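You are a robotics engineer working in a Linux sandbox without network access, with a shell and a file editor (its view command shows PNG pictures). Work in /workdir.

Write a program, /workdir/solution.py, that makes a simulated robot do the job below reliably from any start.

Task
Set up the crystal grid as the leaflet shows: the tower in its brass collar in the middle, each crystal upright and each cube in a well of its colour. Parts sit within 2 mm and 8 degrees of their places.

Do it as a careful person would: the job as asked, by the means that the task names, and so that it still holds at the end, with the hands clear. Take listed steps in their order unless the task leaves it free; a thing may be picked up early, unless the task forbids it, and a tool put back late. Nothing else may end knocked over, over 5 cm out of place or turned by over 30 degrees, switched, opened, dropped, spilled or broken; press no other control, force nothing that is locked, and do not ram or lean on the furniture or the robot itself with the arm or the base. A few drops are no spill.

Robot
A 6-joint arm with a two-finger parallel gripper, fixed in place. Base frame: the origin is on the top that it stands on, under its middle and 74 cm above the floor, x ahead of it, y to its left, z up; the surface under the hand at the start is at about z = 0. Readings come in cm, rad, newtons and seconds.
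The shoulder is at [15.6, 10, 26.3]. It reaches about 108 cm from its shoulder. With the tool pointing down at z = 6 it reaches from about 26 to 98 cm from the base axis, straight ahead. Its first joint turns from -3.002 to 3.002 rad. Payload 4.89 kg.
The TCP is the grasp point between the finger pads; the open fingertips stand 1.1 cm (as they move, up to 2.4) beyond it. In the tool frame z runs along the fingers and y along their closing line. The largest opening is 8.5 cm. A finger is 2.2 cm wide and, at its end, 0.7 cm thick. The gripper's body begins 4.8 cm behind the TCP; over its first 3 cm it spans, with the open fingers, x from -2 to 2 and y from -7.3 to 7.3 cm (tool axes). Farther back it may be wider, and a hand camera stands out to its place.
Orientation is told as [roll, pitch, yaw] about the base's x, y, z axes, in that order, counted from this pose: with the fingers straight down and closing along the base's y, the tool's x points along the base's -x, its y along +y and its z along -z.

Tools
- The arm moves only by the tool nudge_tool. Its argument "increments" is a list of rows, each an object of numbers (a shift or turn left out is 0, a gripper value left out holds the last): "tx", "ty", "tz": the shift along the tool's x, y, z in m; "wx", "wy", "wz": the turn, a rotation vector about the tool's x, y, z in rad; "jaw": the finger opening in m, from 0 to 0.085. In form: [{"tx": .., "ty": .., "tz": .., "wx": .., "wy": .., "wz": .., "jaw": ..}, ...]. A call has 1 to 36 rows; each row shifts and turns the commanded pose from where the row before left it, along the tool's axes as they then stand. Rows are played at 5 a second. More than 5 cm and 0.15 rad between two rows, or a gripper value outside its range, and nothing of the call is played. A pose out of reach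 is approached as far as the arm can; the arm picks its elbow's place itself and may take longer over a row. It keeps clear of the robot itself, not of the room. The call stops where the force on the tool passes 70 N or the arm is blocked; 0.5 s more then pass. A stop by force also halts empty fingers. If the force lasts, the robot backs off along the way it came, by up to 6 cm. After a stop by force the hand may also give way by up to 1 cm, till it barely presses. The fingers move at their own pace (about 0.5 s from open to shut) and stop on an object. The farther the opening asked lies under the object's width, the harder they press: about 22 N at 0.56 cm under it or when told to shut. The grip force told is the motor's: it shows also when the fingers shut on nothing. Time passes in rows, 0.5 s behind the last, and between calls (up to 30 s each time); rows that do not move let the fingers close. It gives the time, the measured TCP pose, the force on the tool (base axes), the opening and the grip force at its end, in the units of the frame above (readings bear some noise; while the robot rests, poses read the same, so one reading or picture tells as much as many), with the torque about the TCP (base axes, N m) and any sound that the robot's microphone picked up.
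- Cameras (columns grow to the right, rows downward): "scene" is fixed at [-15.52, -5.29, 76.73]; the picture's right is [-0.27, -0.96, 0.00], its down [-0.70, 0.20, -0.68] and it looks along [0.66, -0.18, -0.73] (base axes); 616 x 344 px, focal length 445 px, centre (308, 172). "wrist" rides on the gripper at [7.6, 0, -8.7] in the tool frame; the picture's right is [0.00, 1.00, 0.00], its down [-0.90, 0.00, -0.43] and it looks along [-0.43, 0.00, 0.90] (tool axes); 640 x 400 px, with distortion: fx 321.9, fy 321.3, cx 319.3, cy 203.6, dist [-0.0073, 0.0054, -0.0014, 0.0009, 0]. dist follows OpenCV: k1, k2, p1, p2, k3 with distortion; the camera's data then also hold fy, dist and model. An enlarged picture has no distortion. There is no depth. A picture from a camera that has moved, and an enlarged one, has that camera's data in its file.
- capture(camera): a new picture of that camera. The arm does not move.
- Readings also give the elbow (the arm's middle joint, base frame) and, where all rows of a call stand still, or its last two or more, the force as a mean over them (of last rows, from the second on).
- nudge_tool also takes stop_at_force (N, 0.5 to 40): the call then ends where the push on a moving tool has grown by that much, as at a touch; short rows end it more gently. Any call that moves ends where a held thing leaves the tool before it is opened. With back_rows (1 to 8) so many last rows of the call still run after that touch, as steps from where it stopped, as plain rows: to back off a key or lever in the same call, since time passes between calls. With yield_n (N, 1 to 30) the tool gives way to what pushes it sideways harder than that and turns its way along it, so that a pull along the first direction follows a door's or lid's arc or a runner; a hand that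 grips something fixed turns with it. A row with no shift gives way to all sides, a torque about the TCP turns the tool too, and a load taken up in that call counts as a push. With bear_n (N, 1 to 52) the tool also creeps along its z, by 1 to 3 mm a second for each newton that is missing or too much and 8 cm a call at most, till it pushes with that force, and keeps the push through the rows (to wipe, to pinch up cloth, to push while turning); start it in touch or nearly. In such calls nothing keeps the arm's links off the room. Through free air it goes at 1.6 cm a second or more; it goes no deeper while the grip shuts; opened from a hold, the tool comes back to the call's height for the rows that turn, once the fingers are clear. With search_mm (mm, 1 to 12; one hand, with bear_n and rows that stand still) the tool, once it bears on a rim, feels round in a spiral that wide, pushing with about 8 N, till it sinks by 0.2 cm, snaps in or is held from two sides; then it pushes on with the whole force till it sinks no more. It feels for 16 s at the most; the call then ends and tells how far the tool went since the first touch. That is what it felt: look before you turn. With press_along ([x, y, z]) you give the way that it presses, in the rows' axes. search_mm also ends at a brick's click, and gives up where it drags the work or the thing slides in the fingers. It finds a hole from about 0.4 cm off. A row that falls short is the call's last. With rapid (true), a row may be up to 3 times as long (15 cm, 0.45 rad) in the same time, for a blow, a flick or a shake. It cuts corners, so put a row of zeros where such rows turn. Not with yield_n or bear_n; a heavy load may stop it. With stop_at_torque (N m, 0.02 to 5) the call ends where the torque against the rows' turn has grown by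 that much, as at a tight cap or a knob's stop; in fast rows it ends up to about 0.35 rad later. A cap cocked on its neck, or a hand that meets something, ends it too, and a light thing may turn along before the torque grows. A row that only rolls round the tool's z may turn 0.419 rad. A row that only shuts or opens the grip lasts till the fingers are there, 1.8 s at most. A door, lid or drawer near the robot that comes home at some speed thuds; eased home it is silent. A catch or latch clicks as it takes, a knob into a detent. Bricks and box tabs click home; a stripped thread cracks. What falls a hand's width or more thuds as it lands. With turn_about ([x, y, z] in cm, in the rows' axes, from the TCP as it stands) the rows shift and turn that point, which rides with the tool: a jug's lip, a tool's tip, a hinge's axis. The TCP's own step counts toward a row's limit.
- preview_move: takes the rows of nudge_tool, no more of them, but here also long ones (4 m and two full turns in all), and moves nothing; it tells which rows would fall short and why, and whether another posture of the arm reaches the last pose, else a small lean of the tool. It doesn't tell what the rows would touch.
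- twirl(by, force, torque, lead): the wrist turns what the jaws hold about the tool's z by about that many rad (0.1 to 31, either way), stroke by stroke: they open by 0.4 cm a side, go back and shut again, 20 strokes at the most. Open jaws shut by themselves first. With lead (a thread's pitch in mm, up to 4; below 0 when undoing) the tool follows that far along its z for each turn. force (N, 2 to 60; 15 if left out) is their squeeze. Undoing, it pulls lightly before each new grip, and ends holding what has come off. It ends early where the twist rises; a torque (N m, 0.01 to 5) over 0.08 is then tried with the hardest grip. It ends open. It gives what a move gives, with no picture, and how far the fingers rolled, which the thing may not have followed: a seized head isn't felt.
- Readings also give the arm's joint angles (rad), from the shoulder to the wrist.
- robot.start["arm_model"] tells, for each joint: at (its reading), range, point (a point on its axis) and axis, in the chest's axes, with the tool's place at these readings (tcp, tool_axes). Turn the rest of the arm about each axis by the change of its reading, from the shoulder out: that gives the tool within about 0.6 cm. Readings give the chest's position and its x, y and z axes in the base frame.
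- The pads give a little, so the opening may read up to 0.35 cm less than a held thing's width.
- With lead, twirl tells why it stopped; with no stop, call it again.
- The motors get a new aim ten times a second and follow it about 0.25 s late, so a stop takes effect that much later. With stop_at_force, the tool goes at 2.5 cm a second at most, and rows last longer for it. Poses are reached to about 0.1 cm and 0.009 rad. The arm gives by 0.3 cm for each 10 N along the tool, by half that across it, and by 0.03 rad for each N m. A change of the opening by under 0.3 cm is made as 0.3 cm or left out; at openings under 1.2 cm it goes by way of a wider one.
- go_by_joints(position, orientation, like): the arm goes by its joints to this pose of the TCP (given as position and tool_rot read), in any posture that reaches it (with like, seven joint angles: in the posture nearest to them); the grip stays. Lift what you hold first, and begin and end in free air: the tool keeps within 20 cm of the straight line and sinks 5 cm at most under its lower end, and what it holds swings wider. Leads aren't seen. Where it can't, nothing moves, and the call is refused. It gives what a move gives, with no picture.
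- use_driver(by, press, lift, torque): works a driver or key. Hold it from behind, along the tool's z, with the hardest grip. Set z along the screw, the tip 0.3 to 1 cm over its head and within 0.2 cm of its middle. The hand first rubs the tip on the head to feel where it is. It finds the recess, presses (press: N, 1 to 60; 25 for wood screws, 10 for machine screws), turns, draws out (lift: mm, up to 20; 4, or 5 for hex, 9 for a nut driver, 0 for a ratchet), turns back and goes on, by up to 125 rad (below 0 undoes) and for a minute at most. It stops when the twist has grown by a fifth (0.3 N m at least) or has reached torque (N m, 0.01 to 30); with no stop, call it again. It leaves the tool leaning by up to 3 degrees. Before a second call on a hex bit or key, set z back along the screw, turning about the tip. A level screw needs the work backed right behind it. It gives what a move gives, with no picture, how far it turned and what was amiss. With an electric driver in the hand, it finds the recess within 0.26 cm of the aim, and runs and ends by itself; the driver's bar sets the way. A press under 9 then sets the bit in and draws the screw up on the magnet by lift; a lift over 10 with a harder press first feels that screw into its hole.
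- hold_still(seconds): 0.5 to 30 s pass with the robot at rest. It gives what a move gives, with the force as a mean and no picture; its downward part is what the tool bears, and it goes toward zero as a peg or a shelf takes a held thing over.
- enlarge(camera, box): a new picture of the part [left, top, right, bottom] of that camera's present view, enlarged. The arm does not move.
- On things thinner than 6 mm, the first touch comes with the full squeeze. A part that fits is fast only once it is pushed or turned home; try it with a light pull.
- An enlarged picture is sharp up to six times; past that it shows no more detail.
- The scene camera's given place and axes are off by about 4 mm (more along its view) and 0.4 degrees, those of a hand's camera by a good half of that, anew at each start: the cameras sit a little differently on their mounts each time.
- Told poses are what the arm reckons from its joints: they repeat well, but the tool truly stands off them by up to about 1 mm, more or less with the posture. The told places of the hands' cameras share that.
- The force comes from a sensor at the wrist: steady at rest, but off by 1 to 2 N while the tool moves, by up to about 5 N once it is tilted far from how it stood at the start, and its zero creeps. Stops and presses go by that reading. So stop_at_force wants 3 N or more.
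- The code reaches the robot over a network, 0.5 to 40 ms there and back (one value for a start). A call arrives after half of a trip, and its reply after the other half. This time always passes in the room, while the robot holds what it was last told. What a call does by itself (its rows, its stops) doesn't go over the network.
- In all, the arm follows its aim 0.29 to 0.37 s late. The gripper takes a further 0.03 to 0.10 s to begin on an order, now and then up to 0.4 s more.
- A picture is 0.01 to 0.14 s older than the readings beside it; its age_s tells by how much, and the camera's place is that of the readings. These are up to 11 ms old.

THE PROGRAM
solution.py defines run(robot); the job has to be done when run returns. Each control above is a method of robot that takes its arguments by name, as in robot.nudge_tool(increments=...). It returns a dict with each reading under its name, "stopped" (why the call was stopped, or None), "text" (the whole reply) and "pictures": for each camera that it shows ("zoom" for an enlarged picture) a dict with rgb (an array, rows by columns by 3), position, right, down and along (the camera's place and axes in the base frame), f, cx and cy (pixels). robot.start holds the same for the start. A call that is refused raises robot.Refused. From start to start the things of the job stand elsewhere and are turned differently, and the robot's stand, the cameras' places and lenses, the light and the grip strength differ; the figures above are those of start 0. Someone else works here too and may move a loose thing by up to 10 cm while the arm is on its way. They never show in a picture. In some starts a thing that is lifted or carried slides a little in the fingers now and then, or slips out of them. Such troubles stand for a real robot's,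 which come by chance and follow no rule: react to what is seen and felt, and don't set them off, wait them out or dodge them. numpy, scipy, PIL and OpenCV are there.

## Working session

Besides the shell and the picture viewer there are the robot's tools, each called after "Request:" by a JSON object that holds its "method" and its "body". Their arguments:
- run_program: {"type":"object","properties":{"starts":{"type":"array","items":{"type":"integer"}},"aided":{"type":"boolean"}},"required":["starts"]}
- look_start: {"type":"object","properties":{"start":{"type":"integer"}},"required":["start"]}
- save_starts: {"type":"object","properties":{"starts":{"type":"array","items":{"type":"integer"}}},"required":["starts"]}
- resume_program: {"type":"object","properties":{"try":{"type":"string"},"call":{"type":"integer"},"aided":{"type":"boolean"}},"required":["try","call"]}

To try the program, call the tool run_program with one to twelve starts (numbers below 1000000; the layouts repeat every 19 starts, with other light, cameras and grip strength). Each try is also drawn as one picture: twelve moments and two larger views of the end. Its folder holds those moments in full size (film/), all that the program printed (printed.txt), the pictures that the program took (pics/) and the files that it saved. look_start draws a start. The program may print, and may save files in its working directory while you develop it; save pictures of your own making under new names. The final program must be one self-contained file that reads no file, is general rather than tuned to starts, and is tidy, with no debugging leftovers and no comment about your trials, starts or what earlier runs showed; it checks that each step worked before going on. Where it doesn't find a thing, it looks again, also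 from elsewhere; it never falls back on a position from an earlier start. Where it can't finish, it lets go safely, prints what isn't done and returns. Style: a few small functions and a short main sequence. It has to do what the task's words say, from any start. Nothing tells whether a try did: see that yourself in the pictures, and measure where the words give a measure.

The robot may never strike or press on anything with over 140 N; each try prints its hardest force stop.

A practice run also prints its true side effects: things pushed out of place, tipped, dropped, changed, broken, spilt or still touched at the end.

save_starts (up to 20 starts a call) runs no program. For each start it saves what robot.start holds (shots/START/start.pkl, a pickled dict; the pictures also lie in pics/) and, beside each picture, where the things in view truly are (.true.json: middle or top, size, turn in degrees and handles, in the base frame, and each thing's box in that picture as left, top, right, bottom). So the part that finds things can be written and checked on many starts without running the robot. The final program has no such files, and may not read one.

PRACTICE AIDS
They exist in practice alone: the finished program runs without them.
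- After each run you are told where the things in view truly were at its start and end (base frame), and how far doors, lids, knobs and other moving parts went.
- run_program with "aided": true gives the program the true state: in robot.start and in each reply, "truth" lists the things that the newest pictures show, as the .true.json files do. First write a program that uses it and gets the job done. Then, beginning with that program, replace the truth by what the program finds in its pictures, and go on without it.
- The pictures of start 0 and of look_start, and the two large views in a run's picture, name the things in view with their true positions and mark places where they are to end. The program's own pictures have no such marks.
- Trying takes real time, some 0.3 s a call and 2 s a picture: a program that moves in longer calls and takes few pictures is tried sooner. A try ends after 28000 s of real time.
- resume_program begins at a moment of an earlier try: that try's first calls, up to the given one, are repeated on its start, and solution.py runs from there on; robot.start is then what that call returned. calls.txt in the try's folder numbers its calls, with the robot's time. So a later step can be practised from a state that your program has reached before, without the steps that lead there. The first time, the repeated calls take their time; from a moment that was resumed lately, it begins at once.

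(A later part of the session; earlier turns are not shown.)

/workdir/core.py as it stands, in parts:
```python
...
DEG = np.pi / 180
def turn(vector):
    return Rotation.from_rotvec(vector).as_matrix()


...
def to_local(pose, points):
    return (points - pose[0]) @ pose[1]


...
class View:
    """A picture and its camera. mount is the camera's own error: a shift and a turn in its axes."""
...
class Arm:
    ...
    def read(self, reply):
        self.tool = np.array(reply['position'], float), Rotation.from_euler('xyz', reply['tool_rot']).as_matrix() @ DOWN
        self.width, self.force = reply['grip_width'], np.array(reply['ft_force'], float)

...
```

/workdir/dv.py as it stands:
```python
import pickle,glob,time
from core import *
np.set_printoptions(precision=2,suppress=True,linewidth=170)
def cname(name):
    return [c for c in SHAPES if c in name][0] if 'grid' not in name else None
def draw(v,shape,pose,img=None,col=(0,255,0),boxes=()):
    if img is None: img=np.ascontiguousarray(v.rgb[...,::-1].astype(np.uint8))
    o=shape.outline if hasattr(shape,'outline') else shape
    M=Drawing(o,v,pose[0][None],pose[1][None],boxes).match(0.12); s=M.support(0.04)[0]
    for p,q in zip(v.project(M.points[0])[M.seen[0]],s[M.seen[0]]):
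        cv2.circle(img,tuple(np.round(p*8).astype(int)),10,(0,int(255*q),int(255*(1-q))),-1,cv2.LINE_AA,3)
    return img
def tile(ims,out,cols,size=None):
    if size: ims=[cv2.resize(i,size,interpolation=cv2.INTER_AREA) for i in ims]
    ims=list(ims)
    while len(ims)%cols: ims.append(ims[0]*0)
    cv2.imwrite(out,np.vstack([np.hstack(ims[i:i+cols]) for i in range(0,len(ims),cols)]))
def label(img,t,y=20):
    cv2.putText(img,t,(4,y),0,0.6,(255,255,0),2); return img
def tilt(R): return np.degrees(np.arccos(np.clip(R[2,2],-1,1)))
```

Request:
{"method": "run_program", "body": {"starts": [1,2,4,5,6,9,11,17], "aided": true}}

```text
start 1: the program ran to its end; ended at 383 s after 399 calls; force stops 0; side effects: none; picture: runs/008_start1/film.png
truly, at the start (base frame, cm): brass collar middle [19.5, -37.0, 1.7], turned -180.0 degrees; white quartz tower middle [77.5, -37.0, 5.1], turned -180.0 degrees; purple crystal point middle [33.1, -36.8, 3.4], turned 123.0 degrees; pink crystal point middle [23.0, -30.5, 3.4], turned -163.0 degrees; purple crystal point middle [85.7, -32.9, 2.5], turned -170.0 degrees; pink crystal point middle [64.6, -38.2, 3.4], turned 69.0 degrees; purple crystal point middle [64.6, -24.7, 3.4], turned 38.0 degrees; pink crystal point middle [8.9, -37.5, 1.0], turned -82.0 degrees; red stone cube middle [15.7, -26.3, 2.0], turned 84.0 degrees; orange stone cube middle [85.8, -23.9, 1.1], turned -83.0 degrees; yellow stone cube middle [72.0, -37.9, 2.0], turned -179.0 degrees; green stone cube middle [79.0, -24.2, 2.0], turned -167.0 degrees; teal stone cube middle [29.9, -21.5, 2.0], turned 21.0 degrees; blue stone cube middle [24.7, -37.7, 2.0], turned 67.0 degrees; crystal grid leaflet middle [48.5, -58.0, 13.3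], turned -180.0 degrees
truly, at the end (base frame, cm): brass collar middle [48.6, -34.0, 2.9], turned -120.0 degrees; white quartz tower middle [48.6, -34.1, 6.3], turned 179.0 degrees; purple crystal point middle [42.5, -34.0, 4.3], turned 122.0 degrees; pink crystal point middle [45.5, -39.2, 4.3], turned -119.0 degrees; purple crystal point middle [51.5, -39.2, 4.3], turned 180.0 degrees; pink crystal point middle [54.5, -34.0, 4.3], turned 61.0 degrees; purple crystal point middle [51.5, -28.8, 4.3], turned -1.0 degrees; pink crystal point middle [45.5, -28.8, 4.3], turned 1.0 degrees; red stone cube middle [39.9, -38.9, 3.1], turned 30.0 degrees; orange stone cube middle [48.5, -43.9, 3.1], turned -90.0 degrees; yellow stone cube middle [57.1, -38.9, 3.1], turned 150.0 degrees; green stone cube middle [57.1, -29.1, 3.1], turned -150.0 degrees; teal stone cube middle [48.5, -24.1, 3.1], turned 0.0 degrees; blue stone cube middle [39.9, -29.0, 3.1], turned 60.0 degrees; crystal grid plate middle [48.5, -34.0, 1.8], turned -180.0 degrees; crystal grid board middle [48.5, -34.0, 0.5], turned -180.0 degrees
sim 383 real 621 cpu 30 pics 151 troubles 0 spots 2

start 2: the program ran to its end; ended at 505 s after 512 calls; force stops 0; side effects: none; picture: runs/008_start2/film.png
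truly, at the start (base frame, cm): brass collar middle [19.5, -37.0, 1.7], turned -180.0 degrees; white quartz tower middle [89.9, -33.9, 1.6], turned 94.0 degrees; purple crystal point middle [31.1, -37.8, 3.4], turned -86.0 degrees; pink crystal point middle [26.0, -36.2, 3.4], turned 106.0 degrees; purple crystal point middle [74.3, -34.0, 3.4], turned -177.0 degrees; pink crystal point middle [65.5, -32.3, 3.4], turned 124.0 degrees; purple crystal point middle [82.8, -21.1, 3.4], turned 38.0 degrees; pink crystal point middle [25.4, -25.1, 3.4], turned -155.0 degrees; red stone cube middle [10.7, -29.8, 1.1], turned 100.0 degrees; orange stone cube middle [75.8, -26.0, 2.0], turned -113.0 degrees; yellow stone cube middle [74.9, -21.7, 2.0], turned 140.0 degrees; green stone cube middle [83.4, -25.4, 2.0], turned -172.0 degrees; teal stone cube middle [32.0, -24.6, 2.0], turned -156.0 degrees; blue stone cube middle [19.2, -25.8, 2.0], turned 61.0 degrees; crystal grid plate middle [48.5, -34.0, 1.8], turned -180.0 degrees; crystal grid leaflet middle [48.5, -58.0, 13.3], turned -180.0 degrees
truly, at the end (base frame, cm): brass collar middle [48.5, -34.0, 2.9], turned -120.0 degrees; white quartz tower middle [48.5, -34.0, 6.3], turned 119.0 degrees; purple crystal point middle [51.5, -28.8, 4.3], turned -61.0 degrees; pink crystal point middle [45.5, -39.2, 4.3], turned 119.0 degrees; purple crystal point middle [51.6, -39.2, 4.3], turned 180.0 degrees; pink crystal point middle [54.5, -34.0, 4.3], turned 120.0 degrees; purple crystal point middle [42.5, -34.0, 4.3], turned 0.0 degrees; pink crystal point middle [45.5, -28.8, 4.3], turned -121.0 degrees; red stone cube middle [39.9, -38.9, 3.1], turned 30.0 degrees; orange stone cube middle [48.6, -43.8,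 3.1], turned -180.0 degrees; yellow stone cube middle [57.1, -39.0, 3.1], turned 150.0 degrees; green stone cube middle [57.1, -29.0, 3.1], turned 120.0 degrees; teal stone cube middle [48.5, -24.1, 3.1], turned -179.0 degrees; blue stone cube middle [40.0, -29.0, 3.1], turned 61.0 degrees; crystal grid plate middle [48.5, -34.0, 1.8], turned -180.0 degrees; crystal grid board middle [48.5, -34.0, 0.5], turned -180.0 degrees
sim 504 real 782 cpu 41 pics 183 troubles 2 spots 6

start 4: the program ran to its end; ended at 367 s after 387 calls; force stops 0; side effects: none; picture: runs/008_start4/film.png
truly, at the start (base frame, cm): brass collar middle [34.7, -18.9, 1.4], turned -137.0 degrees; white quartz tower middle [86.1, 32.5, 5.1], turned 24.0 degrees; purple crystal point middle [48.0, -8.3, 3.4], turned 153.0 degrees; pink crystal point middle [40.5, -13.1, 3.4], turned -33.0 degrees; purple crystal point middle [74.5, 42.9, 3.4], turned 21.0 degrees; pink crystal point middle [72.1, 23.3, 3.4], turned 125.0 degrees; purple crystal point middle [63.4, 33.5, 3.4], turned -136.0 degrees; pink crystal point middle [42.6, -9.2, 3.4], turned -100.0 degrees; red stone cube middle [34.8, -8.8, 2.0], turned -2.0 degrees; orange stone cube middle [77.3, 26.4, 2.0], turned -121.0 degrees; yellow stone cube middle [75.0, 32.5, 2.0], turned -122.0 degrees; green stone cube middle [62.6, 29.3, 2.0], turned -51.0 degrees; teal stone cube middle [40.0, 5.2, 2.0], turned -111.0 degrees; blue stone cube middle [34.8, 0.6, 2.0], turned -100.0 degrees; crystal grid plate middle [58.3, 10.3, 1.8], turned -135.0 degrees; crystal grid board middle [58.3, 10.3, 0.5], turned -135.0 degrees
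truly, at the end (base frame, cm): brass collar middle [58.4, 10.3, 2.9], turned -75.0 degrees; white quartz tower middle [58.4, 10.3, 6.3], turned -15.0 degrees; purple crystal point middle [54.1, 6.0, 4.3], turned 163.0 degrees; pink crystal point middle [52.6, 11.8, 4.3], turned -16.0 degrees; purple crystal point middle [64.2, 8.7, 4.3], turned -16.0 degrees; pink crystal point middle [59.9, 4.4, 4.3], turned 104.0 degrees; purple crystal point middle [56.8, 16.1, 4.3], turned -134.0 degrees; pink crystal point middle [62.6, 14.5, 4.3], turned -77.0 degrees; red stone cube middle [55.8, 0.7, 3.1], turned 75.0 degrees; orange stone cube middle [65.4, 3.2, 3.1], turned -134.0 degrees; yellow stone cube middle [67.9, 12.8, 3.1], turned -165.0 degrees; green stone cube middle [60.9, 19.9, 3.1], turned -15.0 degrees; teal stone cube middle [51.4, 17.2, 3.1], turned -135.0 degrees; blue stone cube middle [48.8, 7.7, 3.1], turned -164.0 degrees; crystal grid plate middle [58.3, 10.3, 1.8], turned -135.0 degrees; crystal grid board middle [58.3, 10.3, 0.5], turned -135.0 degrees
sim 367 real 589 cpu 31 pics 147 troubles 0 spots 0

start 5: the program ran to its end; ended at 418 s after 432 calls; force stops 0; side effects: none; picture: runs/008_start5/film.png
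truly, at the start (base frame, cm): brass collar middle [19.5, -37.0, 1.7], turned -180.0 degrees; white quartz tower middle [73.1, -37.3, 5.1], turned 154.0 degrees; purple crystal point middle [31.4, -35.3, 3.4], turned -15.0 degrees; purple crystal point middle [81.5, -17.9, 1.0], turned 0.0 degrees; pink crystal point middle [65.0, -34.8, 3.4], turned 179.0 degrees; purple crystal point middle [72.5, -29.0, 3.4], turned 123.0 degrees; pink crystal point middle [9.5, -30.5, 1.0], turned 113.0 degrees; red stone cube middle [25.9, -37.4, 2.0], turned -142.0 degrees; orange stone cube middle [64.6, -21.7, 2.0], turned -164.0 degrees; yellow stone cube middle [78.3, -37.6, 2.0], turned -111.0 degrees; green stone cube middle [82.8, -35.4, 2.0], turned 39.0 degrees; crystal grid plate middle [48.5, -34.0, 1.8], turned -180.0 degrees; crystal grid board middle [48.5, -34.0, 0.5], turned -180.0 degrees
truly, at the end (base frame, cm): brass collar middle [48.6, -34.0, 2.9], turned -120.0 degrees; white quartz tower middle [48.6, -34.1, 6.3], turned 120.0 degrees; purple crystal point middle [42.5, -34.0, 4.3], turned 0.0 degrees; pink crystal point middle [45.5, -28.8, 4.3], turned 179.0 degrees; purple crystal point middle [51.5, -39.2, 4.3], turned 0.0 degrees; pink crystal point middle [54.5, -34.0, 4.3], turned 180.0 degrees; purple crystal point middle [51.5, -28.8, 4.3], turned 122.0 degrees; pink crystal point middle [45.5, -39.2, 4.3], turned 59.0 degrees; red stone cube middle [40.0, -38.9, 3.1], turned -150.0 degrees; orange stone cube middle [48.5, -43.9, 3.1], turned 180.0 degrees; yellow stone cube middle [57.1, -38.9, 3.1], turned -119.0 degrees; green stone cube middle [57.1, -29.1, 3.1], turned 30.0 degrees; teal stone cube middle [48.5, -24.0, 3.4], turned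 -91.0 degrees; blue stone cube middle [39.9, -29.0, 3.1], turned 60.0 degrees; crystal grid plate middle [48.5, -34.0, 1.8], turned -180.0 degrees; crystal grid board middle [48.5, -34.0, 0.5], turned -180.0 degrees
sim 418 real 681 cpu 30 pics 160 troubles 0 spots 3

start 6: the program ran to its end; ended at 584 s after 679 calls; force stops 7, the hardest at 70 N; side effects: pressed on wally- with the arm or base; picture: runs/008_start6/film.png
truly, at the start (base frame, cm): brass collar middle [42.0, -25.5, 1.7], turned -90.0 degrees; white quartz tower middle [32.2, 30.1, 5.1], turned 60.0 degrees; purple crystal point middle [42.2, -14.2, 3.4], turned -4.0 degrees; pink crystal point middle [39.9, -20.3, 3.4], turned -62.0 degrees; purple crystal point middle [38.3, 32.8, 3.4], turned -34.0 degrees; pink crystal point middle [39.1, 20.3, 3.4], turned 138.0 degrees; purple crystal point middle [40.3, 26.7, 3.4], turned 106.0 degrees; pink crystal point middle [40.3, -30.5, 3.4], turned 9.0 degrees; red stone cube middle [35.4, -22.7, 2.0], turned -170.0 degrees; yellow stone cube middle [35.9, 42.3, 1.1], turned -22.0 degrees; green stone cube middle [41.9, 38.0, 2.0], turned 88.0 degrees; teal stone cube middle [30.8, -20.4, 2.0], turned -53.0 degrees; blue stone cube middle [23.7, -24.4, 1.1], turned -59.0 degrees
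truly, at the end (base frame, cm): brass collar middle [39.0, 3.5, 2.9], turned -91.0 degrees; white quartz tower middle [39.0, 3.5, 6.3], turned 29.0 degrees; purple crystal point middle [39.0, -2.5, 4.3], turned 32.0 degrees; pink crystal point middle [39.1, 9.5, 4.3], turned 31.0 degrees; purple crystal point middle [33.8, 6.5, 4.3], turned -89.0 degrees; pink crystal point middle [44.3, 0.5, 4.3], turned 91.0 degrees; purple crystal point middle [44.2, 6.5, 4.3], turned 91.0 degrees; pink crystal point middle [33.9, 0.5, 4.3], turned 90.0 degrees; red stone cube middle [44.0, -5.1, 3.1], turned -150.0 degrees; orange stone cube middle [24.5, 27.6, 1.1], turned -82.0 degrees; yellow stone cube middle [35.9, 42.3, 1.1], turned -22.0 degrees; green stone cube middle [34.0, 12.1, 3.1], turned 29.0 degrees; teal stone cube middle [29.2, 3.5, 3.1], turned 1.0 degrees; blue stone cube middle [23.7, -24.4, 1.1], turned -59.0 degrees; crystal grid plate middle [39.0, 3.5, 1.8], turned -90.0 degrees; crystal grid board middle [39.0, 3.5, 0.5], turned -90.0 degrees
Not in their wells: orange, yellow, blue
sim 583 real 821 cpu 60 pics 150 troubles 75 spots 75

start 9: the program ran to its end; ended at 404 s after 463 calls; force stops 5, the hardest at 70 N; side effects: pressed on wally- with the arm or base; picture: runs/008_start9/film.png
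truly, at the start (base frame, cm): brass collar middle [29.3, -30.1, 1.7], turned -135.0 degrees; white quartz tower middle [66.8, 17.6, 5.1], turned -19.0 degrees; purple crystal point middle [30.6, -17.9, 3.4], turned -8.0 degrees; pink crystal point middle [33.5, -26.2, 3.4], turned 151.0 degrees; purple crystal point middle [62.9, 24.0, 3.4], turned 119.0 degrees; pink crystal point middle [65.1, 6.0, 3.4], turned -27.0 degrees; purple crystal point middle [57.4, 19.7, 3.4], turned 52.0 degrees; pink crystal point middle [25.3, -33.8, 3.4], turned -169.0 degrees; red stone cube middle [16.2, -31.0, 1.1], turned -113.0 degrees; orange stone cube middle [52.8, 10.9, 2.0], turned -144.0 degrees; yellow stone cube middle [68.0, 11.5, 2.0], turned -148.0 degrees; green stone cube middle [74.1, 21.2, 1.1], turned 168.0 degrees; teal stone cube middle [26.8, -20.3, 2.0], turned -47.0 degrees; blue stone cube middle [22.8, -17.7, 2.0], turned 93.0 degrees; crystal grid leaflet middle [64.7, -24.4, 13.3], turned -135.0 degrees; crystal grid plate middle [47.7, -7.4, 1.8], turned -135.0 degrees
truly, at the end (base frame, cm): brass collar middle [47.8, -7.4, 2.9], turned -74.0 degrees; white quartz tower middle [47.7, -7.4, 6.3], turned -74.0 degrees; purple crystal point middle [46.2, -1.6, 4.3], turned 45.0 degrees; pink crystal point middle [52.0, -3.2, 4.3], turned 165.0 degrees; purple crystal point middle [53.5, -9.0, 4.3], turned 106.0 degrees; pink crystal point middle [41.9, -5.9, 4.3], turned -74.0 degrees; purple crystal point middle [43.5, -11.7, 4.3], turned -14.0 degrees; pink crystal point middle [49.3, -13.2, 4.3], turned -76.0 degrees; red stone cube middle [16.2, -31.0, 1.1], turned -113.0 degrees; orange stone cube middle [54.7, -14.4, 3.1], turned -135.0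 degrees; yellow stone cube middle [57.3, -4.8, 3.1], turned -164.0 degrees; green stone cube middle [74.1, 21.2, 1.1], turned 168.0 degrees; teal stone cube middle [40.8, -0.4, 3.1], turned -45.0 degrees; blue stone cube middle [38.2, -10.0, 3.1], turned -165.0 degrees; crystal grid plate middle [47.7, -7.4, 1.8], turned -135.0 degrees; crystal grid board middle [47.7, -7.4, 0.5], turned -135.0 degrees
tion.py", line 1520, in w
    r = fn(*a, **k)
  File "solution.py", line 1455, in recover
    arm.follow([backed(arm.aim, 3)] if arm.aim[0][2] < 10 else [])
    ~~~~~~~~~~^^^^^^^^^^^^^^^^^^^^^^^^^^^^^^^^^^^^^^^^^^^^^^^^^^^^
  File "solution.py", line 1521, in w
    if after: after(r, b, *a, **k)
              ~~~~~^^^^^^^^^^^^^^^
  File "solution.py", line 1529, in _follow
    if g or not r: _log('   follow', r, g, 'err', arm.tool[0] - poses[-1][0], 'F', arm.force - b, 'w', arm.width)
                                                                ~~~~~^^^^
IndexError: list index out of range

sim 404 real 577 cpu 44 pics 118 troubles 41 spots 41

start 11: the program ran to its end; ended at 473 s after 465 calls; force stops 0; side effects: none; picture: runs/008_start11/film.png
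truly, at the start (base frame, cm): brass collar middle [14.5, -42.0, 1.7], turned -180.0 degrees; white quartz tower middle [73.0, -35.4, 5.1], turned -165.0 degrees; purple crystal point middle [26.5, -38.1, 3.4], turned -14.0 degrees; pink crystal point middle [19.6, -35.9, 3.4], turned -23.0 degrees; purple crystal point middle [75.7, -29.7, 3.4], turned -132.0 degrees; pink crystal point middle [63.5, -36.5, 3.4], turned 102.0 degrees; purple crystal point middle [65.1, -23.1, 1.0], turned -88.0 degrees; pink crystal point middle [13.3, -32.5, 3.4], turned 40.0 degrees; red stone cube middle [16.9, -24.0, 1.1], turned 52.0 degrees; orange stone cube middle [60.0, -29.6, 2.0], turned 171.0 degrees; yellow stone cube middle [78.2, -39.7, 2.0], turned -95.0 degrees; green stone cube middle [80.7, -35.1, 1.6], turned 56.0 degrees; teal stone cube middle [24.2, -26.1, 2.0], turned -95.0 degrees; blue stone cube middle [8.3, -35.4, 2.0], turned 139.0 degrees; crystal grid leaflet middle [43.5, -63.0, 13.3], turned -180.0 degrees; crystal grid plate middle [43.5, -39.0, 1.8], turned -180.0 degrees
truly, at the end (base frame, cm): brass collar middle [43.5, -39.1, 2.9], turned -120.0 degrees; white quartz tower middle [43.6, -39.1, 6.3], turned 180.0 degrees; purple crystal point middle [37.5, -39.0, 4.3], turned -1.0 degrees; pink crystal point middle [49.6, -39.0, 4.3], turned 0.0 degrees; purple crystal point middle [46.5, -44.2, 4.3], turned -178.0 degrees; pink crystal point middle [40.6, -44.2, 4.3], turned 61.0 degrees; purple crystal point middle [46.5, -33.7, 4.3], turned 60.0 degrees; pink crystal point middle [40.5, -33.8, 4.3], turned 59.0 degrees; red stone cube middle [35.0, -43.9, 3.1], turned -134.0 degrees; orange stone cube middle [43.6, -48.9, 3.1],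 turned 180.0 degrees; yellow stone cube middle [52.1, -44.0, 3.1], turned -120.0 degrees; green stone cube middle [52.1, -34.0, 3.1], turned -60.0 degrees; teal stone cube middle [43.5, -29.0, 3.1], turned -90.0 degrees; blue stone cube middle [35.0, -34.1, 3.1], turned 151.0 degrees; crystal grid plate middle [43.5, -39.0, 1.8], turned -180.0 degrees; crystal grid board middle [43.5, -39.0, 0.5], turned -180.0 degrees
sim 471 real 719 cpu 41 pics 169 troubles 4 spots 7

start 17: the program ran to its end; ended at 429 s after 453 calls; force stops 0; side effects: none; picture: runs/008_start17/film.png
truly, at the start (base frame, cm): brass collar middle [19.5, -37.0, 1.7], turned 180.0 degrees; white quartz tower middle [82.1, -36.7, 5.1], turned -17.0 degrees; purple crystal point middle [28.2, -37.6, 3.4], turned -127.0 degrees; pink crystal point middle [25.6, -30.2, 3.4], turned 111.0 degrees; purple crystal point middle [83.7, -21.7, 3.4], turned 104.0 degrees; pink crystal point middle [69.6, -35.7, 3.4], turned -76.0 degrees; purple crystal point middle [78.8, -27.7, 3.4], turned 138.0 degrees; pink crystal point middle [14.0, -30.5, 3.4], turned -18.0 degrees; red stone cube middle [9.9, -35.7, 1.1], turned 61.0 degrees; orange stone cube middle [67.8, -23.4, 2.0], turned 143.0 degrees; yellow stone cube middle [72.0, -24.2, 2.0], turned -178.0 degrees; green stone cube middle [87.1, -29.6, 1.1], turned 161.0 degrees; teal stone cube middle [30.1, -21.1, 2.0], turned -44.0 degrees; blue stone cube middle [21.0, -30.4, 2.0], turned -107.0 degrees; crystal grid leaflet middle [48.5, -58.0, 13.3], turned 180.0 degrees; crystal grid plate middle [48.5, -34.0, 1.8], turned 180.0 degrees
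truly, at the end (base frame, cm): brass collar middle [48.5, -34.0, 2.9], turned -120.0 degrees; white quartz tower middle [48.5, -34.0, 6.3], turned -61.0 degrees; purple crystal point middle [42.5, -34.0, 4.3], turned -120.0 degrees; pink crystal point middle [45.5, -39.2, 4.3], turned 120.0 degrees; purple crystal point middle [51.5, -39.2, 4.3], turned 61.0 degrees; pink crystal point middle [54.5, -34.0, 4.3], turned -59.0 degrees; purple crystal point middle [51.5, -28.8, 4.3], turned 119.0 degrees; pink crystal point middle [45.5, -28.8, 4.3], turned -1.0 degrees; red stone cube middle [40.0, -38.9, 3.1], turned 30.0 degrees; orange stone cube middle [48.5, -43.9, 3.1], turned 90.0 degrees; yellow stone cube middle [57.1, -39.0, 3.1], turned 150.0 degrees; green stone cube middle [57.1, -29.1, 3.1], turned 30.0 degrees; teal stone cube middle [48.5, -24.1, 3.1], turned 0.0 degrees; blue stone cube middle [40.0, -29.0, 3.1], turned -120.0 degrees; crystal grid plate middle [48.5, -34.0, 1.8], turned 180.0 degrees; crystal grid board middle [48.5, -34.0, 0.5], turned 180.0 degrees
sim 428 real 697 cpu 35 pics 166 troubles 1 spots 5
```

```bash
cd /workdir && for s in 6 9; do echo == $s; grep -n -m14 -B1 "STOP.*\(block\|70\)\|TROUBLE" runs/008_start$s/log.txt | cut -c1-260; done; echo; for s in 2 11 17; do echo == $s;  grep "TROUBLE\|SPOT\|truth.*tilt [1-9]" runs/008_start$s/log.txt | cut -c1-260; done
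```

```text
== 6
230- 354.6 PLAN yellow [36.08 42.32  1.11] y129 t90 top[0.3 1.  0. ] SPOT [37.1 35.5  2. ] cost 5.2/3.2 pick [36.55 44.04  2.49] y-105 t55 top[-0.2 -0.8 -0.6] place [35.9  34.84  3.78] y-150 t35 top[ 0.5  0.3 -0.8] open 3.8000000000000003
231: 359.5    STOP stopped in row 18: the arm was blocked (hand on something ou [37.82 45.03 10.93] F [ 0.3  0.  -0.3] w 3.8
232- 359.5    follow False {} err [-0.69 -6.11  3.28] F [-0.2 -0.7 -0.5] w 3.8
233: 359.5 TROUBLE the hand did not get where it was to go
234- 360.4 PLAN yellow [36.08 42.32  1.11] y129 t90 top[0.3 1.  0. ] SPOT [37.1 35.5  2. ] cost 4.9/3.2 pick [36.55 44.04  2.49] y-105 t55 top[-0.2 -0.8 -0.6] place [35.9  34.84  3.78] y-150 t35 top[ 0.5  0.3 -0.8] open 3.8000000000000003
235: 362.5    STOP stopped in row 2: the arm was blocked (hand on something out [37.77 43.68 11.05] F [ 0.1  0.4 -0.9] w 3.8
236- 362.5    follow False {} err [-0.74 -7.46  3.4 ] F [-0.1  0.4 -0.6] w 3.8
237: 362.5 TROUBLE the hand did not get where it was to go
238- 363.4 PLAN yellow [36.08 42.32  1.11] y129 t90 top[0.3 1.  0. ] SPOT [37.1 35.5  2. ] cost 4.9/3.2 pick [36.55 44.04  2.49] y-105 t55 top[-0.2 -0.8 -0.6] place [35.9  34.84  3.78] y-150 t35 top[ 0.5  0.3 -0.8] open 3.8000000000000003
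239: 365.7    STOP stopped in row 3: the arm was blocked (hand on something out [37.91 43.02 11.12] F [-0.4  0.8 -0.8] w 3.8
240- 365.7    follow False {} err [-0.6  -8.12  3.47] F [-0.3  0.5  0.2] w 3.8
241: 365.7 TROUBLE the hand did not get where it was to go
242- 366.6 PLAN yellow [36.08 42.32  1.11] y129 t90 top[0.3 1.  0. ] SPOT [37.1 35.5  2. ] cost 4.9/3.2 pick [36.55 44.04  2.49] y-105 t55 top[-0.2 -0.8 -0.6] place [35.9  34.84  3.78] y-150 t35 top[ 0.5  0.3 -0.8] open 3.8000000000000003
243: 368.0    STOP stopped in row 3: the arm was blocked (hand on something out [37.93 43.6  11.19] F [ 0.2 -0.3 -0.3] w 3.8
244- 368.0    follow False {} err [-0.58 -7.54  3.54] F [ 0.6 -1.1  0.6] w 3.8
245: 368.0 TROUBLE the hand did not get where it was to go
246- 368.9 PLAN yellow [36.08 42.32  1.11] y129 t90 top[0.3 1.  0. ] SPOT [37.1 35.5  2. ] cost 4.9/3.2 pick [36.55 44.04  2.49] y-105 t55 top[-0.2 -0.8 -0.6] place [35.9  34.84  3.78] y-150 t35 top[ 0.5  0.3 -0.8] open 3.8000000000000003
247: 371.0    STOP stopped in row 2: the arm was blocked (hand on something out [37.85 42.34 11.24] F [-0.2  0.3 -0.4] w 3.8
248- 371.0    follow False {} err [-0.66 -8.8   3.59] F [-0.4  0.1  0.2] w 3.8
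249: 371.0 TROUBLE the hand did not get where it was to go
250- 371.9 PLAN yellow [36.08 42.32  1.11] y129 t90 top[0.3 1.  0. ] SPOT [37.1 35.5  2. ] cost 4.9/3.2 pick [36.55 44.04  2.49] y-105 t55 top[-0.2 -0.8 -0.6] place [35.9  34.84  3.78] y-150 t35 top[ 0.5  0.3 -0.8] open 3.8000000000000003
251: 374.1    STOP stopped in row 3: the arm was blocked (hand on something out [37.86 41.77 11.29] F [ 0.6 -0.1 -0.5] w 3.8
252- 374.1    follow False {} err [-0.65 -9.37  3.64] F [ 0.7 -0.7  0.1] w 3.8
253: 374.1 TROUBLE the hand did not get where it was to go
254- 375.0 PLAN yellow [36.08 42.32  1.11] y129 t90 top[0.3 1.  0. ] SPOT [37.1 35.5  2. ] cost 4.9/3.2 pick [36.55 44.04  2.49] y-105 t55 top[-0.2 -0.8 -0.6] place [35.9  34.84  3.78] y-150 t35 top[ 0.5  0.3 -0.8] open 3.8000000000000003
255: 376.5    STOP stopped in row 3: the arm was blocked (hand on something out [37.98 42.61 11.28] F [ 0.  -0.1 -0.5] w 3.8
256- 376.5    follow False {} err [-0.53 -8.53  3.63] F [-0.3  0.   0.1] w 3.8
257: 376.5 TROUBLE the hand did not get where it was to go
== 9
187- 274.6 PLAN green [74.06 21.27  1.1 ] y101 t90 top[0.2 1.  0. ] SPOT [68.9 16.7  2. ] cost 4.9/3.2 pick [74.41 23.02  2.49] y-102 t55 top[-0.2 -0.8 -0.6] place [67.7  16.04  3.78] y-150 t35 top[ 0.5  0.3 -0.8] open 3.8000000000000003
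188: 279.3    STOP stopped in row 12: the arm was blocked (hand on something ou [71.34 22.7  11.95] F [-0.1 -1.1  0.6] w 3.81
189- 279.3    follow False {} err [-4.54 -7.54  4.3 ] F [-0.1 -1.5  1. ] w 3.81
190: 279.3 TROUBLE the hand did not get where it was to go
191- 280.2 PLAN green [74.06 21.27  1.1 ] y101 t90 top[0.2 1.  0. ] SPOT [68.9 16.7  2. ] cost 4.9/3.2 pick [74.41 23.02  2.49] y-102 t55 top[-0.2 -0.8 -0.6] place [67.7  16.04  3.78] y-150 t35 top[ 0.5  0.3 -0.8] open 3.8000000000000003
192: 282.4    STOP stopped in row 3: the arm was blocked (hand on something out [71.06 22.68 11.86] F [ 0.3 -1.   0.6] w 3.81
193- 282.4    follow False {} err [-4.82 -7.56  4.21] F [0.6 0.  0.3] w 3.81
194: 282.4 TROUBLE the hand did not get where it was to go
195- 283.2 PLAN green [74.06 21.27  1.1 ] y101 t90 top[0.2 1.  0. ] SPOT [68.9 16.7  2. ] cost 4.9/3.2 pick [74.41 23.02  2.49] y-102 t55 top[-0.2 -0.8 -0.6] place [67.7  16.04  3.78] y-150 t35 top[ 0.5  0.3 -0.8] open 3.8000000000000003
196: 285.7    STOP stopped in row 3: the arm was blocked (hand on something out [70.58 22.65 11.84] F [ 0.1 -1.1  0.1] w 3.81
197- 285.7    follow False {} err [-5.3  -7.59  4.19] F [-0.2  0.  -0.5] w 3.81
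198: 285.7 TROUBLE the hand did not get where it was to go
199- 286.5 PLAN green [74.06 21.27  1.1 ] y101 t90 top[0.2 1.  0. ] SPOT [68.9 16.7  2. ] cost 4.9/3.2 pick [74.41 23.02  2.49] y-102 t55 top[-0.2 -0.8 -0.6] place [67.7  16.04  3.78] y-150 t35 top[ 0.5  0.3 -0.8] open 3.8000000000000003
200: 287.9    STOP stopped in row 3: the arm was blocked (hand on something out [71.38 23.68 11.58] F [-0.2 -1.5 -0.2] w 3.81
201- 287.9    follow False {} err [-4.5  -6.56  3.93] F [-0.4 -0.4 -0.8] w 3.81
202: 287.9 TROUBLE the hand did not get where it was to go
203- 288.8 PLAN green [74.06 21.27  1.1 ] y101 t90 top[0.2 1.  0. ] SPOT [68.9 16.7  2. ] cost 4.9/3.2 pick [74.41 23.02  2.49] y-102 t55 top[-0.2 -0.8 -0.6] place [67.7  16.04  3.78] y-150 t35 top[ 0.5  0.3 -0.8] open 3.8000000000000003
204: 290.0    STOP stopped in row 2: the arm was blocked (hand on something out [71.34 23.63 11.51] F [ 0.  -1.3  0.2] w 3.81
205- 290.0    follow False {} err [-4.54 -6.61  3.86] F [ 0.   0.4 -0.5] w 3.81
206: 290.0 TROUBLE the hand did not get where it was to go
207- 290.8 PLAN green [74.06 21.27  1.1 ] y101 t90 top[0.2 1.  0. ] SPOT [68.9 16.7  2. ] cost 4.9/3.2 pick [74.41 23.02  2.49] y-102 t55 top[-0.2 -0.8 -0.6] place [67.7  16.04  3.78] y-150 t35 top[ 0.5  0.3 -0.8] open 3.8000000000000003
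208: 292.9    STOP stopped in row 2: the arm was blocked (hand on something out [70.41 22.83 11.55] F [-0.1 -1.3  0.5] w 3.81
209- 292.9    follow False {} err [-5.47 -7.41  3.9 ] F [-0.1  0.2  0.2] w 3.81
210: 292.9 TROUBLE the hand did not get where it was to go
211- 293.7 PLAN green [74.06 21.27  1.1 ] y101 t90 top[0.2 1.  0. ] SPOT [68.9 16.7  2. ] cost 4.9/3.2 pick [74.41 23.02  2.49] y-102 t55 top[-0.2 -0.8 -0.6] place [67.7  16.04  3.78] y-150 t35 top[ 0.5  0.3 -0.8] open 3.8000000000000003
212: 295.9    STOP stopped in row 3: the arm was blocked (hand on something out [70.22 22.93 11.56] F [-0.1 -1.5  0.2] w 3.81
213- 295.9    follow False {} err [-5.66 -7.31  3.91] F [-0.4 -0.3 -0.1] w 3.81
214: 295.9 TROUBLE the hand did not get where it was to go

== 2
   2.1       truth red stone cube [10.7, -29.8, 1.1] tilt 90
  44.4 PLAN white [ 89.84 -34.23   1.66] y29 t90 top[1.  0.1 0. ] SPOT [80.6 -6.3  1.6] cost 2.0/0.0 pick [ 89.34 -34.27   3.17] y4 t0 place [80.42 -6.78  3.11] y64 t0 open 5.295041722813605
  66.2 PLAN white [80.67 -6.35  1.65] y-28 t90 top[ 0.4  0.9 -0. ] SPOT [80.6 -6.3  4.2] cost 4.1/1.6 pick [80.69 -6.32  2.89] y64 t35 top[-0.3 -0.5 -0.8] place [79.57 -6.94  4.23] y30 t55 top[ 0.7  0.4 -0.6] open 5.295041722813605
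  99.0 TROUBLE the hand did not get where it was to go
 371.6 TROUBLE the hand did not get where it was to go
 378.6       truth green stone cube [76.6, -23.6, 2.0] tilt 90
 378.6 PLAN green [ 76.68 -23.83   1.99] y27 t90 top[-0.4  0.9  0. ] SPOT [ 76.5 -26.3   2. ] cost 4.9/2.3 pick [ 76.03 -22.52   3.7 ] y117 t35 top[ 0.3 -0.5 -0.8] place [ 75.66 -27.78   3.47] y60 t55 top[ 0.4  0.7 -0.6] open 3.8000000000000003
 393.2       truth green stone cube [76.6, -26.2, 6.1] tilt 1
 421.3 PLAN red [ 10.64 -29.92   1.09] y-49 t90 top[-1.  -0.2 -0. ] SPOT [ 22.5 -32.    2. ] cost 4.9/1.6 pick [ 10.97 -29.86   2.85] y10 t12 top[-0.2 -0.  -1. ] place [ 22.74 -31.77   3.75] y40 t12 top[-0.2 -0.1 -1. ] open 3.8000000000000003
 440.7 PLAN red [ 22.49 -32.1    1.97] y17 t90 top[-0.8 -0.6 -0. ] SPOT [ 24.5 -36.    2. ] cost 2.6/0.2 pick [ 22.49 -32.1    3.55] y40 t0 place [ 24.46 -35.99   3.58] y40 t0 open 3.8000000000000003
 459.4 PLAN red [ 24.48 -36.01   2.  ] y-41 t90 top[-0.8 -0.6 -0. ] SPOT [ 24.5 -36.    2. ] cost 5.5/2.7 pick [ 23.2  -37.07   3.58] y40 t45 top[ 0.5  0.5 -0.7] place [ 25.83 -36.78   3.66] y-30 t45 top[-0.6  0.4 -0.7] open 3.8000000000000003
== 11
   2.0       truth red stone cube [16.9, -24.0, 1.1] tilt 90
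   2.0       truth green stone cube [80.7, -35.1, 1.6] tilt 28
  85.4       truth green stone cube [82.0, -36.3, 1.1] tilt 90
 188.8 PLAN purple [ 65.15 -23.15   1.  ] y-50 t90 top[-0.1  1.  -0. ] SPOT [ 69.5 -19.1   2.4] cost 5.3/2.3 pick [ 65.14 -23.03   2.79] y94 t35 top[ 0.  -0.6 -0.8] place [ 69.54 -20.85   2.57] y90 t55 top[ 0.   0.8 -0.6] open 3.909401076758503
 341.1 PLAN red [ 16.97 -24.12   1.1 ] y-43 t90 top[ 0.5  0.9 -0. ] SPOT [ 17.5 -35.    2. ] cost 12.2/6.6 pick [ 18.11 -24.71   2.57] y153 t55 top[-0.7  0.4 -0.6] place [ 16.93 -36.16   3.47] y63 t55 top[ 0.4  0.7 -0.6] open 3.8000000000000003
 352.6 TROUBLE the fingers met something
 353.6 PLAN green [ 82.05 -36.41   1.1 ] y54 t90 top[ 0.8 -0.6  0. ] SPOT [ 75.5 -35.1   2. ] cost 4.0/1.3 pick [ 82.05 -36.41   2.68] y144 t0 place [ 75.52 -35.07   3.58] y84 t0 open 3.1
 376.5 PLAN green [ 75.52 -35.11   2.  ] y-6 t90 top[-0.1 -1.  -0. ] SPOT [ 75.5 -35.1   2. ] cost 5.6/2.2 pick [ 75.37 -36.56   3.7 ] y-96 t35 top[ 0.1  0.6 -0.8] place [ 75.52 -33.37   3.46] y-90 t55 top[ 0.  -0.8 -0.6] open 3.8000000000000003
 392.7       truth green stone cube [75.5, -35.0, 6.0] tilt 1
 421.8 PLAN red [ 16.91 -23.93   1.1 ] y-165 t90 top[ 0.5  0.9 -0. ] SPOT [ 17.5 -35.    2. ] cost 9.6/5.5 pick [ 17.72 -24.35   2.87] y153 t35 top[-0.5  0.3 -0.8] place [ 18.01 -35.77   3.78] y123 t35 top[-0.3  0.5 -0.8] open 3.8000000000000003
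 430.1 TROUBLE the fingers met something
 431.2 PLAN red [ 16.92 -23.95   1.09] y155 t90 top[ 0.5  0.9 -0. ] SPOT [ 17.5 -35.    2. ] cost 9.5/5.6 pick [ 17.73 -24.37   2.87] y153 t35 top[-0.5  0.3 -0.8] place [ 18.01 -35.77   3.78] y123 t35 top[-0.3  0.5 -0.8] open 3.8000000000000003
 438.4 TROUBLE the fingers met something
 439.5 PLAN red [ 16.93 -23.94   1.09] y155 t90 top[ 0.5  0.9 -0. ] SPOT [ 17.5 -35.    2. ] cost 9.5/5.5 pick [ 17.74 -24.36   2.87] y152 t35 top[-0.5  0.3 -0.8] place [ 18.01 -35.77   3.78] y122 t35 top[-0.3  0.5 -0.8] open 3.8000000000000003
 446.5 TROUBLE the fingers met something
== 17
   2.5       truth red stone cube [9.9, -35.7, 1.1] tilt 90
   2.5       truth green stone cube [87.1, -29.6, 1.1] tilt 90
 282.4 PLAN red [  9.87 -35.77   1.1 ] y61 t90 top[-0.9  0.5 -0. ] SPOT [ 16.5 -36.    2. ] cost 3.3/0.2 pick [  9.87 -35.77   2.67] y-29 t0 place [ 16.46 -35.97   3.58] y121 t0 open 3.8000000000000003
 303.4 PLAN red [ 16.44 -36.05   2.  ] y-149 t90 top[ 0.5 -0.9  0. ] SPOT [ 16.5 -36.    2. ] cost 6.3/2.3 pick [ 17.2 -37.3   3.7] y-59 t35 top[-0.3  0.5 -0.8] place [ 16.46 -37.67   3.47] y90 t55 top[-0.   0.8 -0.6] open 3.8000000000000003
 321.2       truth red stone cube [16.4, -36.0, 6.1] tilt 1
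 350.8 PLAN green [ 87.03 -29.64   1.1 ] y71 t90 top[ 0.9 -0.3  0. ] SPOT [ 78.5 -28.    2. ] cost 2.8/0.2 pick [ 87.03 -29.64   2.68] y161 t0 place [ 78.47 -28.01   3.58] y-139 t0 open 3.8000000000000003
 360.5 TROUBLE the part is not in the fingers
 365.6 PLAN green [ 90.65 -36.86   1.1 ] y68 t90 top[ 0.9 -0.4 -0. ] SPOT [ 76.5 -32.    2. ] cost 3.9/0.7 pick [ 90.35 -36.74   2.85] y158 t12 top[ 0.2 -0.1 -1. ] place [ 76.2  -32.2    3.75] y-142 t12 top[ 0.2  0.1 -1. ] open 3.8000000000000003
 384.2 PLAN green [ 76.53 -31.99   2.  ] y128 t90 top[ 0.8  0.6 -0. ] SPOT [ 76.5 -32.    2. ] cost 5.7/2.2 pick [ 77.69 -31.08   3.7 ] y38 t35 top[-0.5 -0.4 -0.8] place [ 74.99 -32.85   3.46] y30 t55 top[ 0.7  0.4 -0.6] open 3.8000000000000003
 399.7       truth green stone cube [76.4, -32.1, 6.3] tilt 1
```

View /workdir/runs/008_start9/film.png

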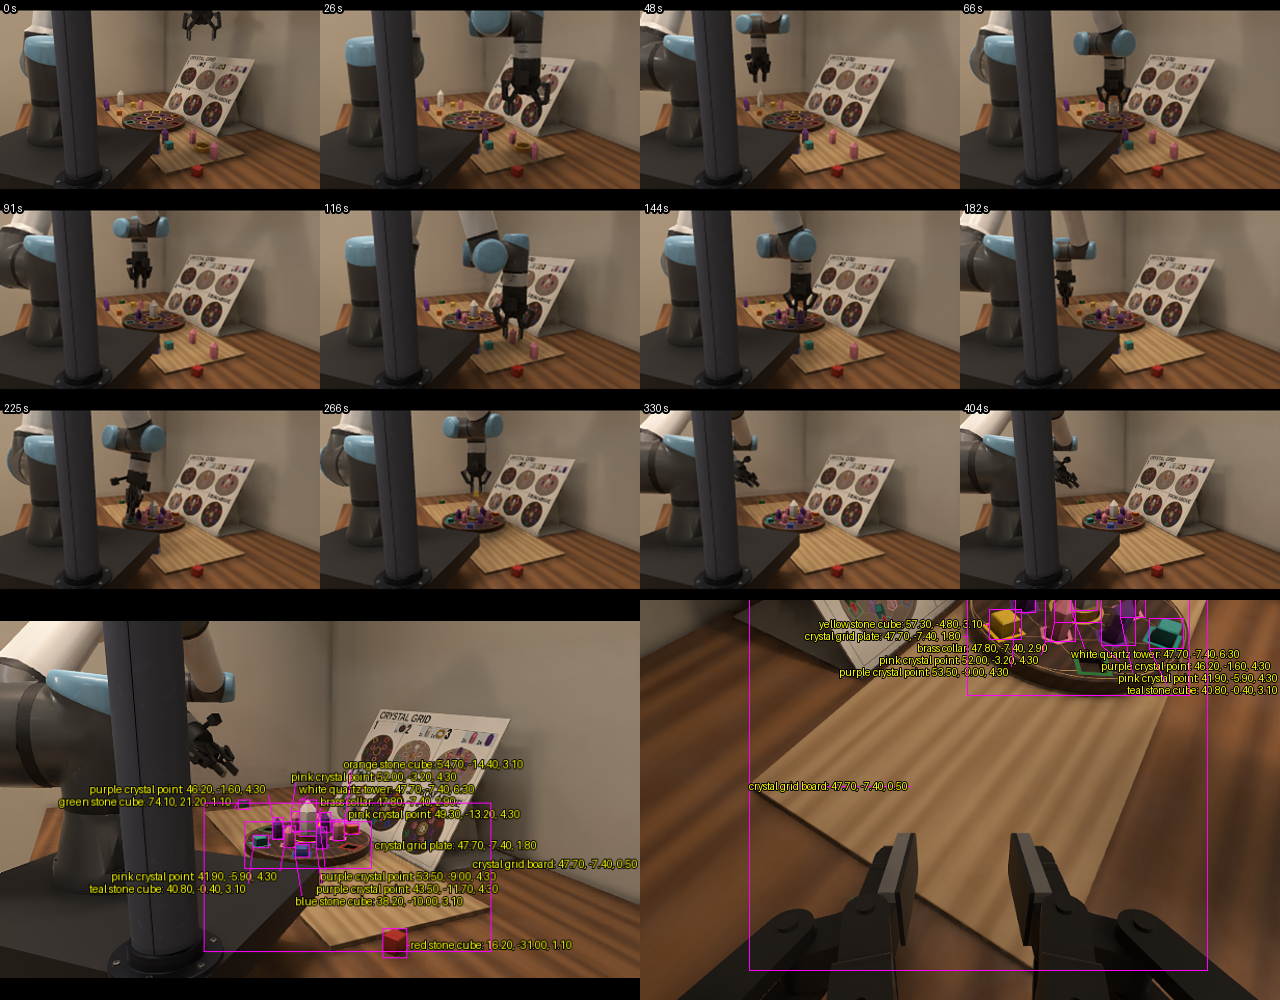

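```bash
cd /workdir && cat > rp.py <<'E'
from dv import *
def load(run): return pickle.load(open('runs/%s/pics.pkl'%run,'rb'))
def view(e):
    img=cv2.imdecode(e['jpg'],1)
    p,A=e['told']
    return View(dict(rgb=img[...,::-1],f=e['f'],cx=e['centre'][0],cy=e['centre'][1],position=p,right=A[:,0],down=A[:,1],along=A[:,2]),e['mount'])
def show(run,ns,out='view/a.png',cols=2,size=None):
    L=load(run); tile([label(cv2.imdecode(L[n]['jpg'],1),'#%d %.0fs'%(n,L[n]['clock'])) for n in ns],out,cols,size or (640,397))
if __name__=='__main__':
    import sys
    ns=[int(a) for a in sys.argv[2:]]
    show(sys.argv[1],ns,cols=2 if len(ns)<5 else 3,size=None if len(ns)<5 else (480,298))
E
python - <<'E'
from rp import *
for run,pl in (('008_start6',((39.0,3.5),-90)),('008_start9',((47.7,-7.4),-135))):
    B=(np.r_[pl[0],2.7],turn(Z*pl[1]*DEG))
    t=open('runs/%s/calls.txt'%run).read().split('\n')
    print([l[:200] for l in t if 'block' in l][:2])
    L=load(run); e=L[-1]; print(e['clock'],to_local(B,e['tool'][0]))
    print('base',to_local(B,np.zeros(3)))
E
grep -n "STOP" runs/008_start6/log.txt | sed -n '1,100p' | cut -c1-150 | awk 'NR%6==0'; sed -n '/^  9[0-9]\.\| 10[0-9]\./p' runs/008_start2/log.txt | cut -c1-220; sed -n '/^ 3[67][0-9]\./p' runs/008_start2/log.txt | cut -c1-220
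```

```text
[]
582.6 [-1.21  4.39 19.67]
base [  3.5 -39.   -2.7]
[]
344.0 [-0.04 -4.69 19.73]
base [ 28.5  -38.96  -2.7 ]
96: 138.8    STOP stopped in row 10: the force on the tool changed by as much  [44.26  0.43  6.05] F [ 0.2  0.1 -0.2] w 2.01
156: 232.0    STOP stopped in row 9: the force on the tool changed by as much a [39.08  9.56  6.11] F [-0.3  0.4  0.9] w 2.01
243: 368.0    STOP stopped in row 3: the arm was blocked (hand on something out [37.93 43.6  11.19] F [ 0.2 -0.3 -0.3] w 3.8
267: 384.0    STOP stopped in row 2: the arm was blocked (hand on something out [37.9  41.09 11.62] F [ 0.3 -0.1 -0.5] w 3.8
291: 402.0    STOP stopped in row 2: the arm was blocked (hand on something out [37.99 39.54 11.81] F [ 0.2 -0.2 -0.8] w 3.8
315: 418.2    STOP stopped in row 2: the arm was blocked (hand on something out [37.79 39.97 11.71] F [-0.3 -0.4  0.1] w 3.8
352: 439.9    STOP stopped in row 2: the arm was blocked (hand on something out [37.69 43.6  11.05] F [-0.1  0.1 -0.5] w 3.83
376: 453.1    STOP stopped in row 2: the arm was blocked (hand on something out [37.54 42.98 11.67] F [-0.5 -0.1 -0.6] w 3.83
400: 468.2    STOP stopped in row 2: the arm was blocked (hand on something out [37.54 41.84 11.95] F [-0.1 -0.4 -0.2] w 3.83
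424: 484.1    STOP stopped in row 2: the arm was blocked (hand on something out [37.72 39.98 11.93] F [-0.7  0.3 -0.2] w 3.83
461: 511.2    STOP stopped in row 4: the arm was blocked (hand on something out [37.49 44.96 11.1 ] F [-0.6  0.4  0.1] w 3.89
485: 530.0    STOP stopped in row 3: the arm was blocked (hand on something out [37.51 44.66 11.19] F [-0.4  0.3  0.3] w 3.89
509: 546.4    STOP stopped in row 2: the arm was blocked (hand on something out [37.47 45.71 11.24] F [-0.9 -0.1  0.5] w 3.89
533: 563.1    STOP stopped in row 2: the arm was blocked (hand on something out [37.46 44.56 11.21] F [-0.9  0.1  0.3] w 3.89
  91.3    id #39 white [80.7 -6.4  4.2] -> white [80.71 -6.45  4.22] y26 t0 8.4:13/0.94
  91.3   scan #38 missing 
  96.0    follow True {'stop_at_force': 6} err [ 0.02 -0.07 -0.03] F [-0.6  0.8  0.3] w 4.67
  97.4    grip #40 True [-0.   -0.01  0.  ] [-0.12 -0.18  0.37] ev 12.3 sh 0.78 w 3.19
  97.4   took white w 3.19
  99.0    STOP stopped in row 5: the held thing left the tool; the commande [76.69 -9.85 16.8 ] F [ 0.2 -0.1  0.4] w 0.0
  99.0    follow False {} err [28.23 24.36  0.79] F [ 0.3  0.5 -0.5] w 0.0
  99.0 TROUBLE the hand did not get where it was to go
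 104.1   look_at [ 77. -10.   1.] True [78.75 -1.91 27.77] y75 t11
 104.1    id #42 white [80.6 -8.4  1.5] -> white [80.73 -7.16  4.23] y27 t0 8.4:15/0.93
 104.1   scan #41 missing 
 104.1 PLAN white [80.73 -7.16  4.23] y27 t0 well [ 48.5 -34.2   6.3] cost 0.1/0.0 pick [80.73 -7.16  5.34] y57 t0 place [ 48.49 -34.18   7.42] y30 t0 open 4.800000000000001
 106.4    id #44 white [80.7 -7.2  4.2] -> white [80.7  -7.16  4.22] y27 t0 8.4:14/0.94
 106.4   scan #43 missing 
 360.7    seat #124 blue True [-0.03 -0.03  0.06] [  1.17  -0.67 -89.18] ev 8.2 sh 0.86
 360.7 PLAN green [ 83.42 -25.62   2.01] y8 t0 well [ 57.  -29.3   3.1] cost 0.3/0.0 pick [ 83.42 -25.62   4.28] y8 t0 place [ 56.97 -29.26   5.4 ] y30 t0 open 3.8000000000000003
 363.9    id #126 green [ 83.4 -25.6   2. ] -> green [ 83.35 -25.55   2.01] y8 t0 2.2:9/0.93
 363.9   scan #125 missing 
 368.6    follow True {'stop_at_force': 6} err [ 0.03 -0.06  0.03] F [-0.1  0.1 -0.3] w 3.8
 369.9    grip #127 True [0.   0.03 0.  ] [-0.06  0.01  0.64] ev 7.2 sh 0.77 w 2.2
 369.9   took green w 2.2
 371.6    STOP stopped in row 6: the held thing left the tool; the commande [ 71.17 -27.23  11.92] F [0.7 0.  0. ] w 0.0
 371.6    follow False {} err [14.19  1.99 -1.21] F [ 0.6  0.1 -0.5] w 0.0
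 371.6 TROUBLE the hand did not get where it was to go
 378.6   look_at [ 71. -27.   1.] True [ 67.05 -20.14  27.85] y120 t12 top[ 0.1 -0.2 -1. ]
 378.6       truth green stone cube [76.6, -23.6, 2.0] tilt 90
 378.6    id #129 green [ 76.7 -23.7   2.4] -> green [ 76.68 -23.83   1.99] y27 t90 top[ 0.4 -0.9 -0. ] 2.2:9/0.79 1.6:-3/0.36 8.4:-1/0.41 4.9:1/0.43
 378.6   scan #128 missing 
 378.6 PLAN green [ 76.68 -23.83   1.99] y27 t90 top[-0.4  0.9  0. ] SPOT [ 76.5 -26.3   2. ] cost 4.9/2.3 pick [ 76.03 -22.52   3.7 ] y117 t35 top[ 0.3 -0.5 -0.8] place [ 75.66 -27.78   3.47] y60 t55 top[ 0.4  0.7 -0.6]
```

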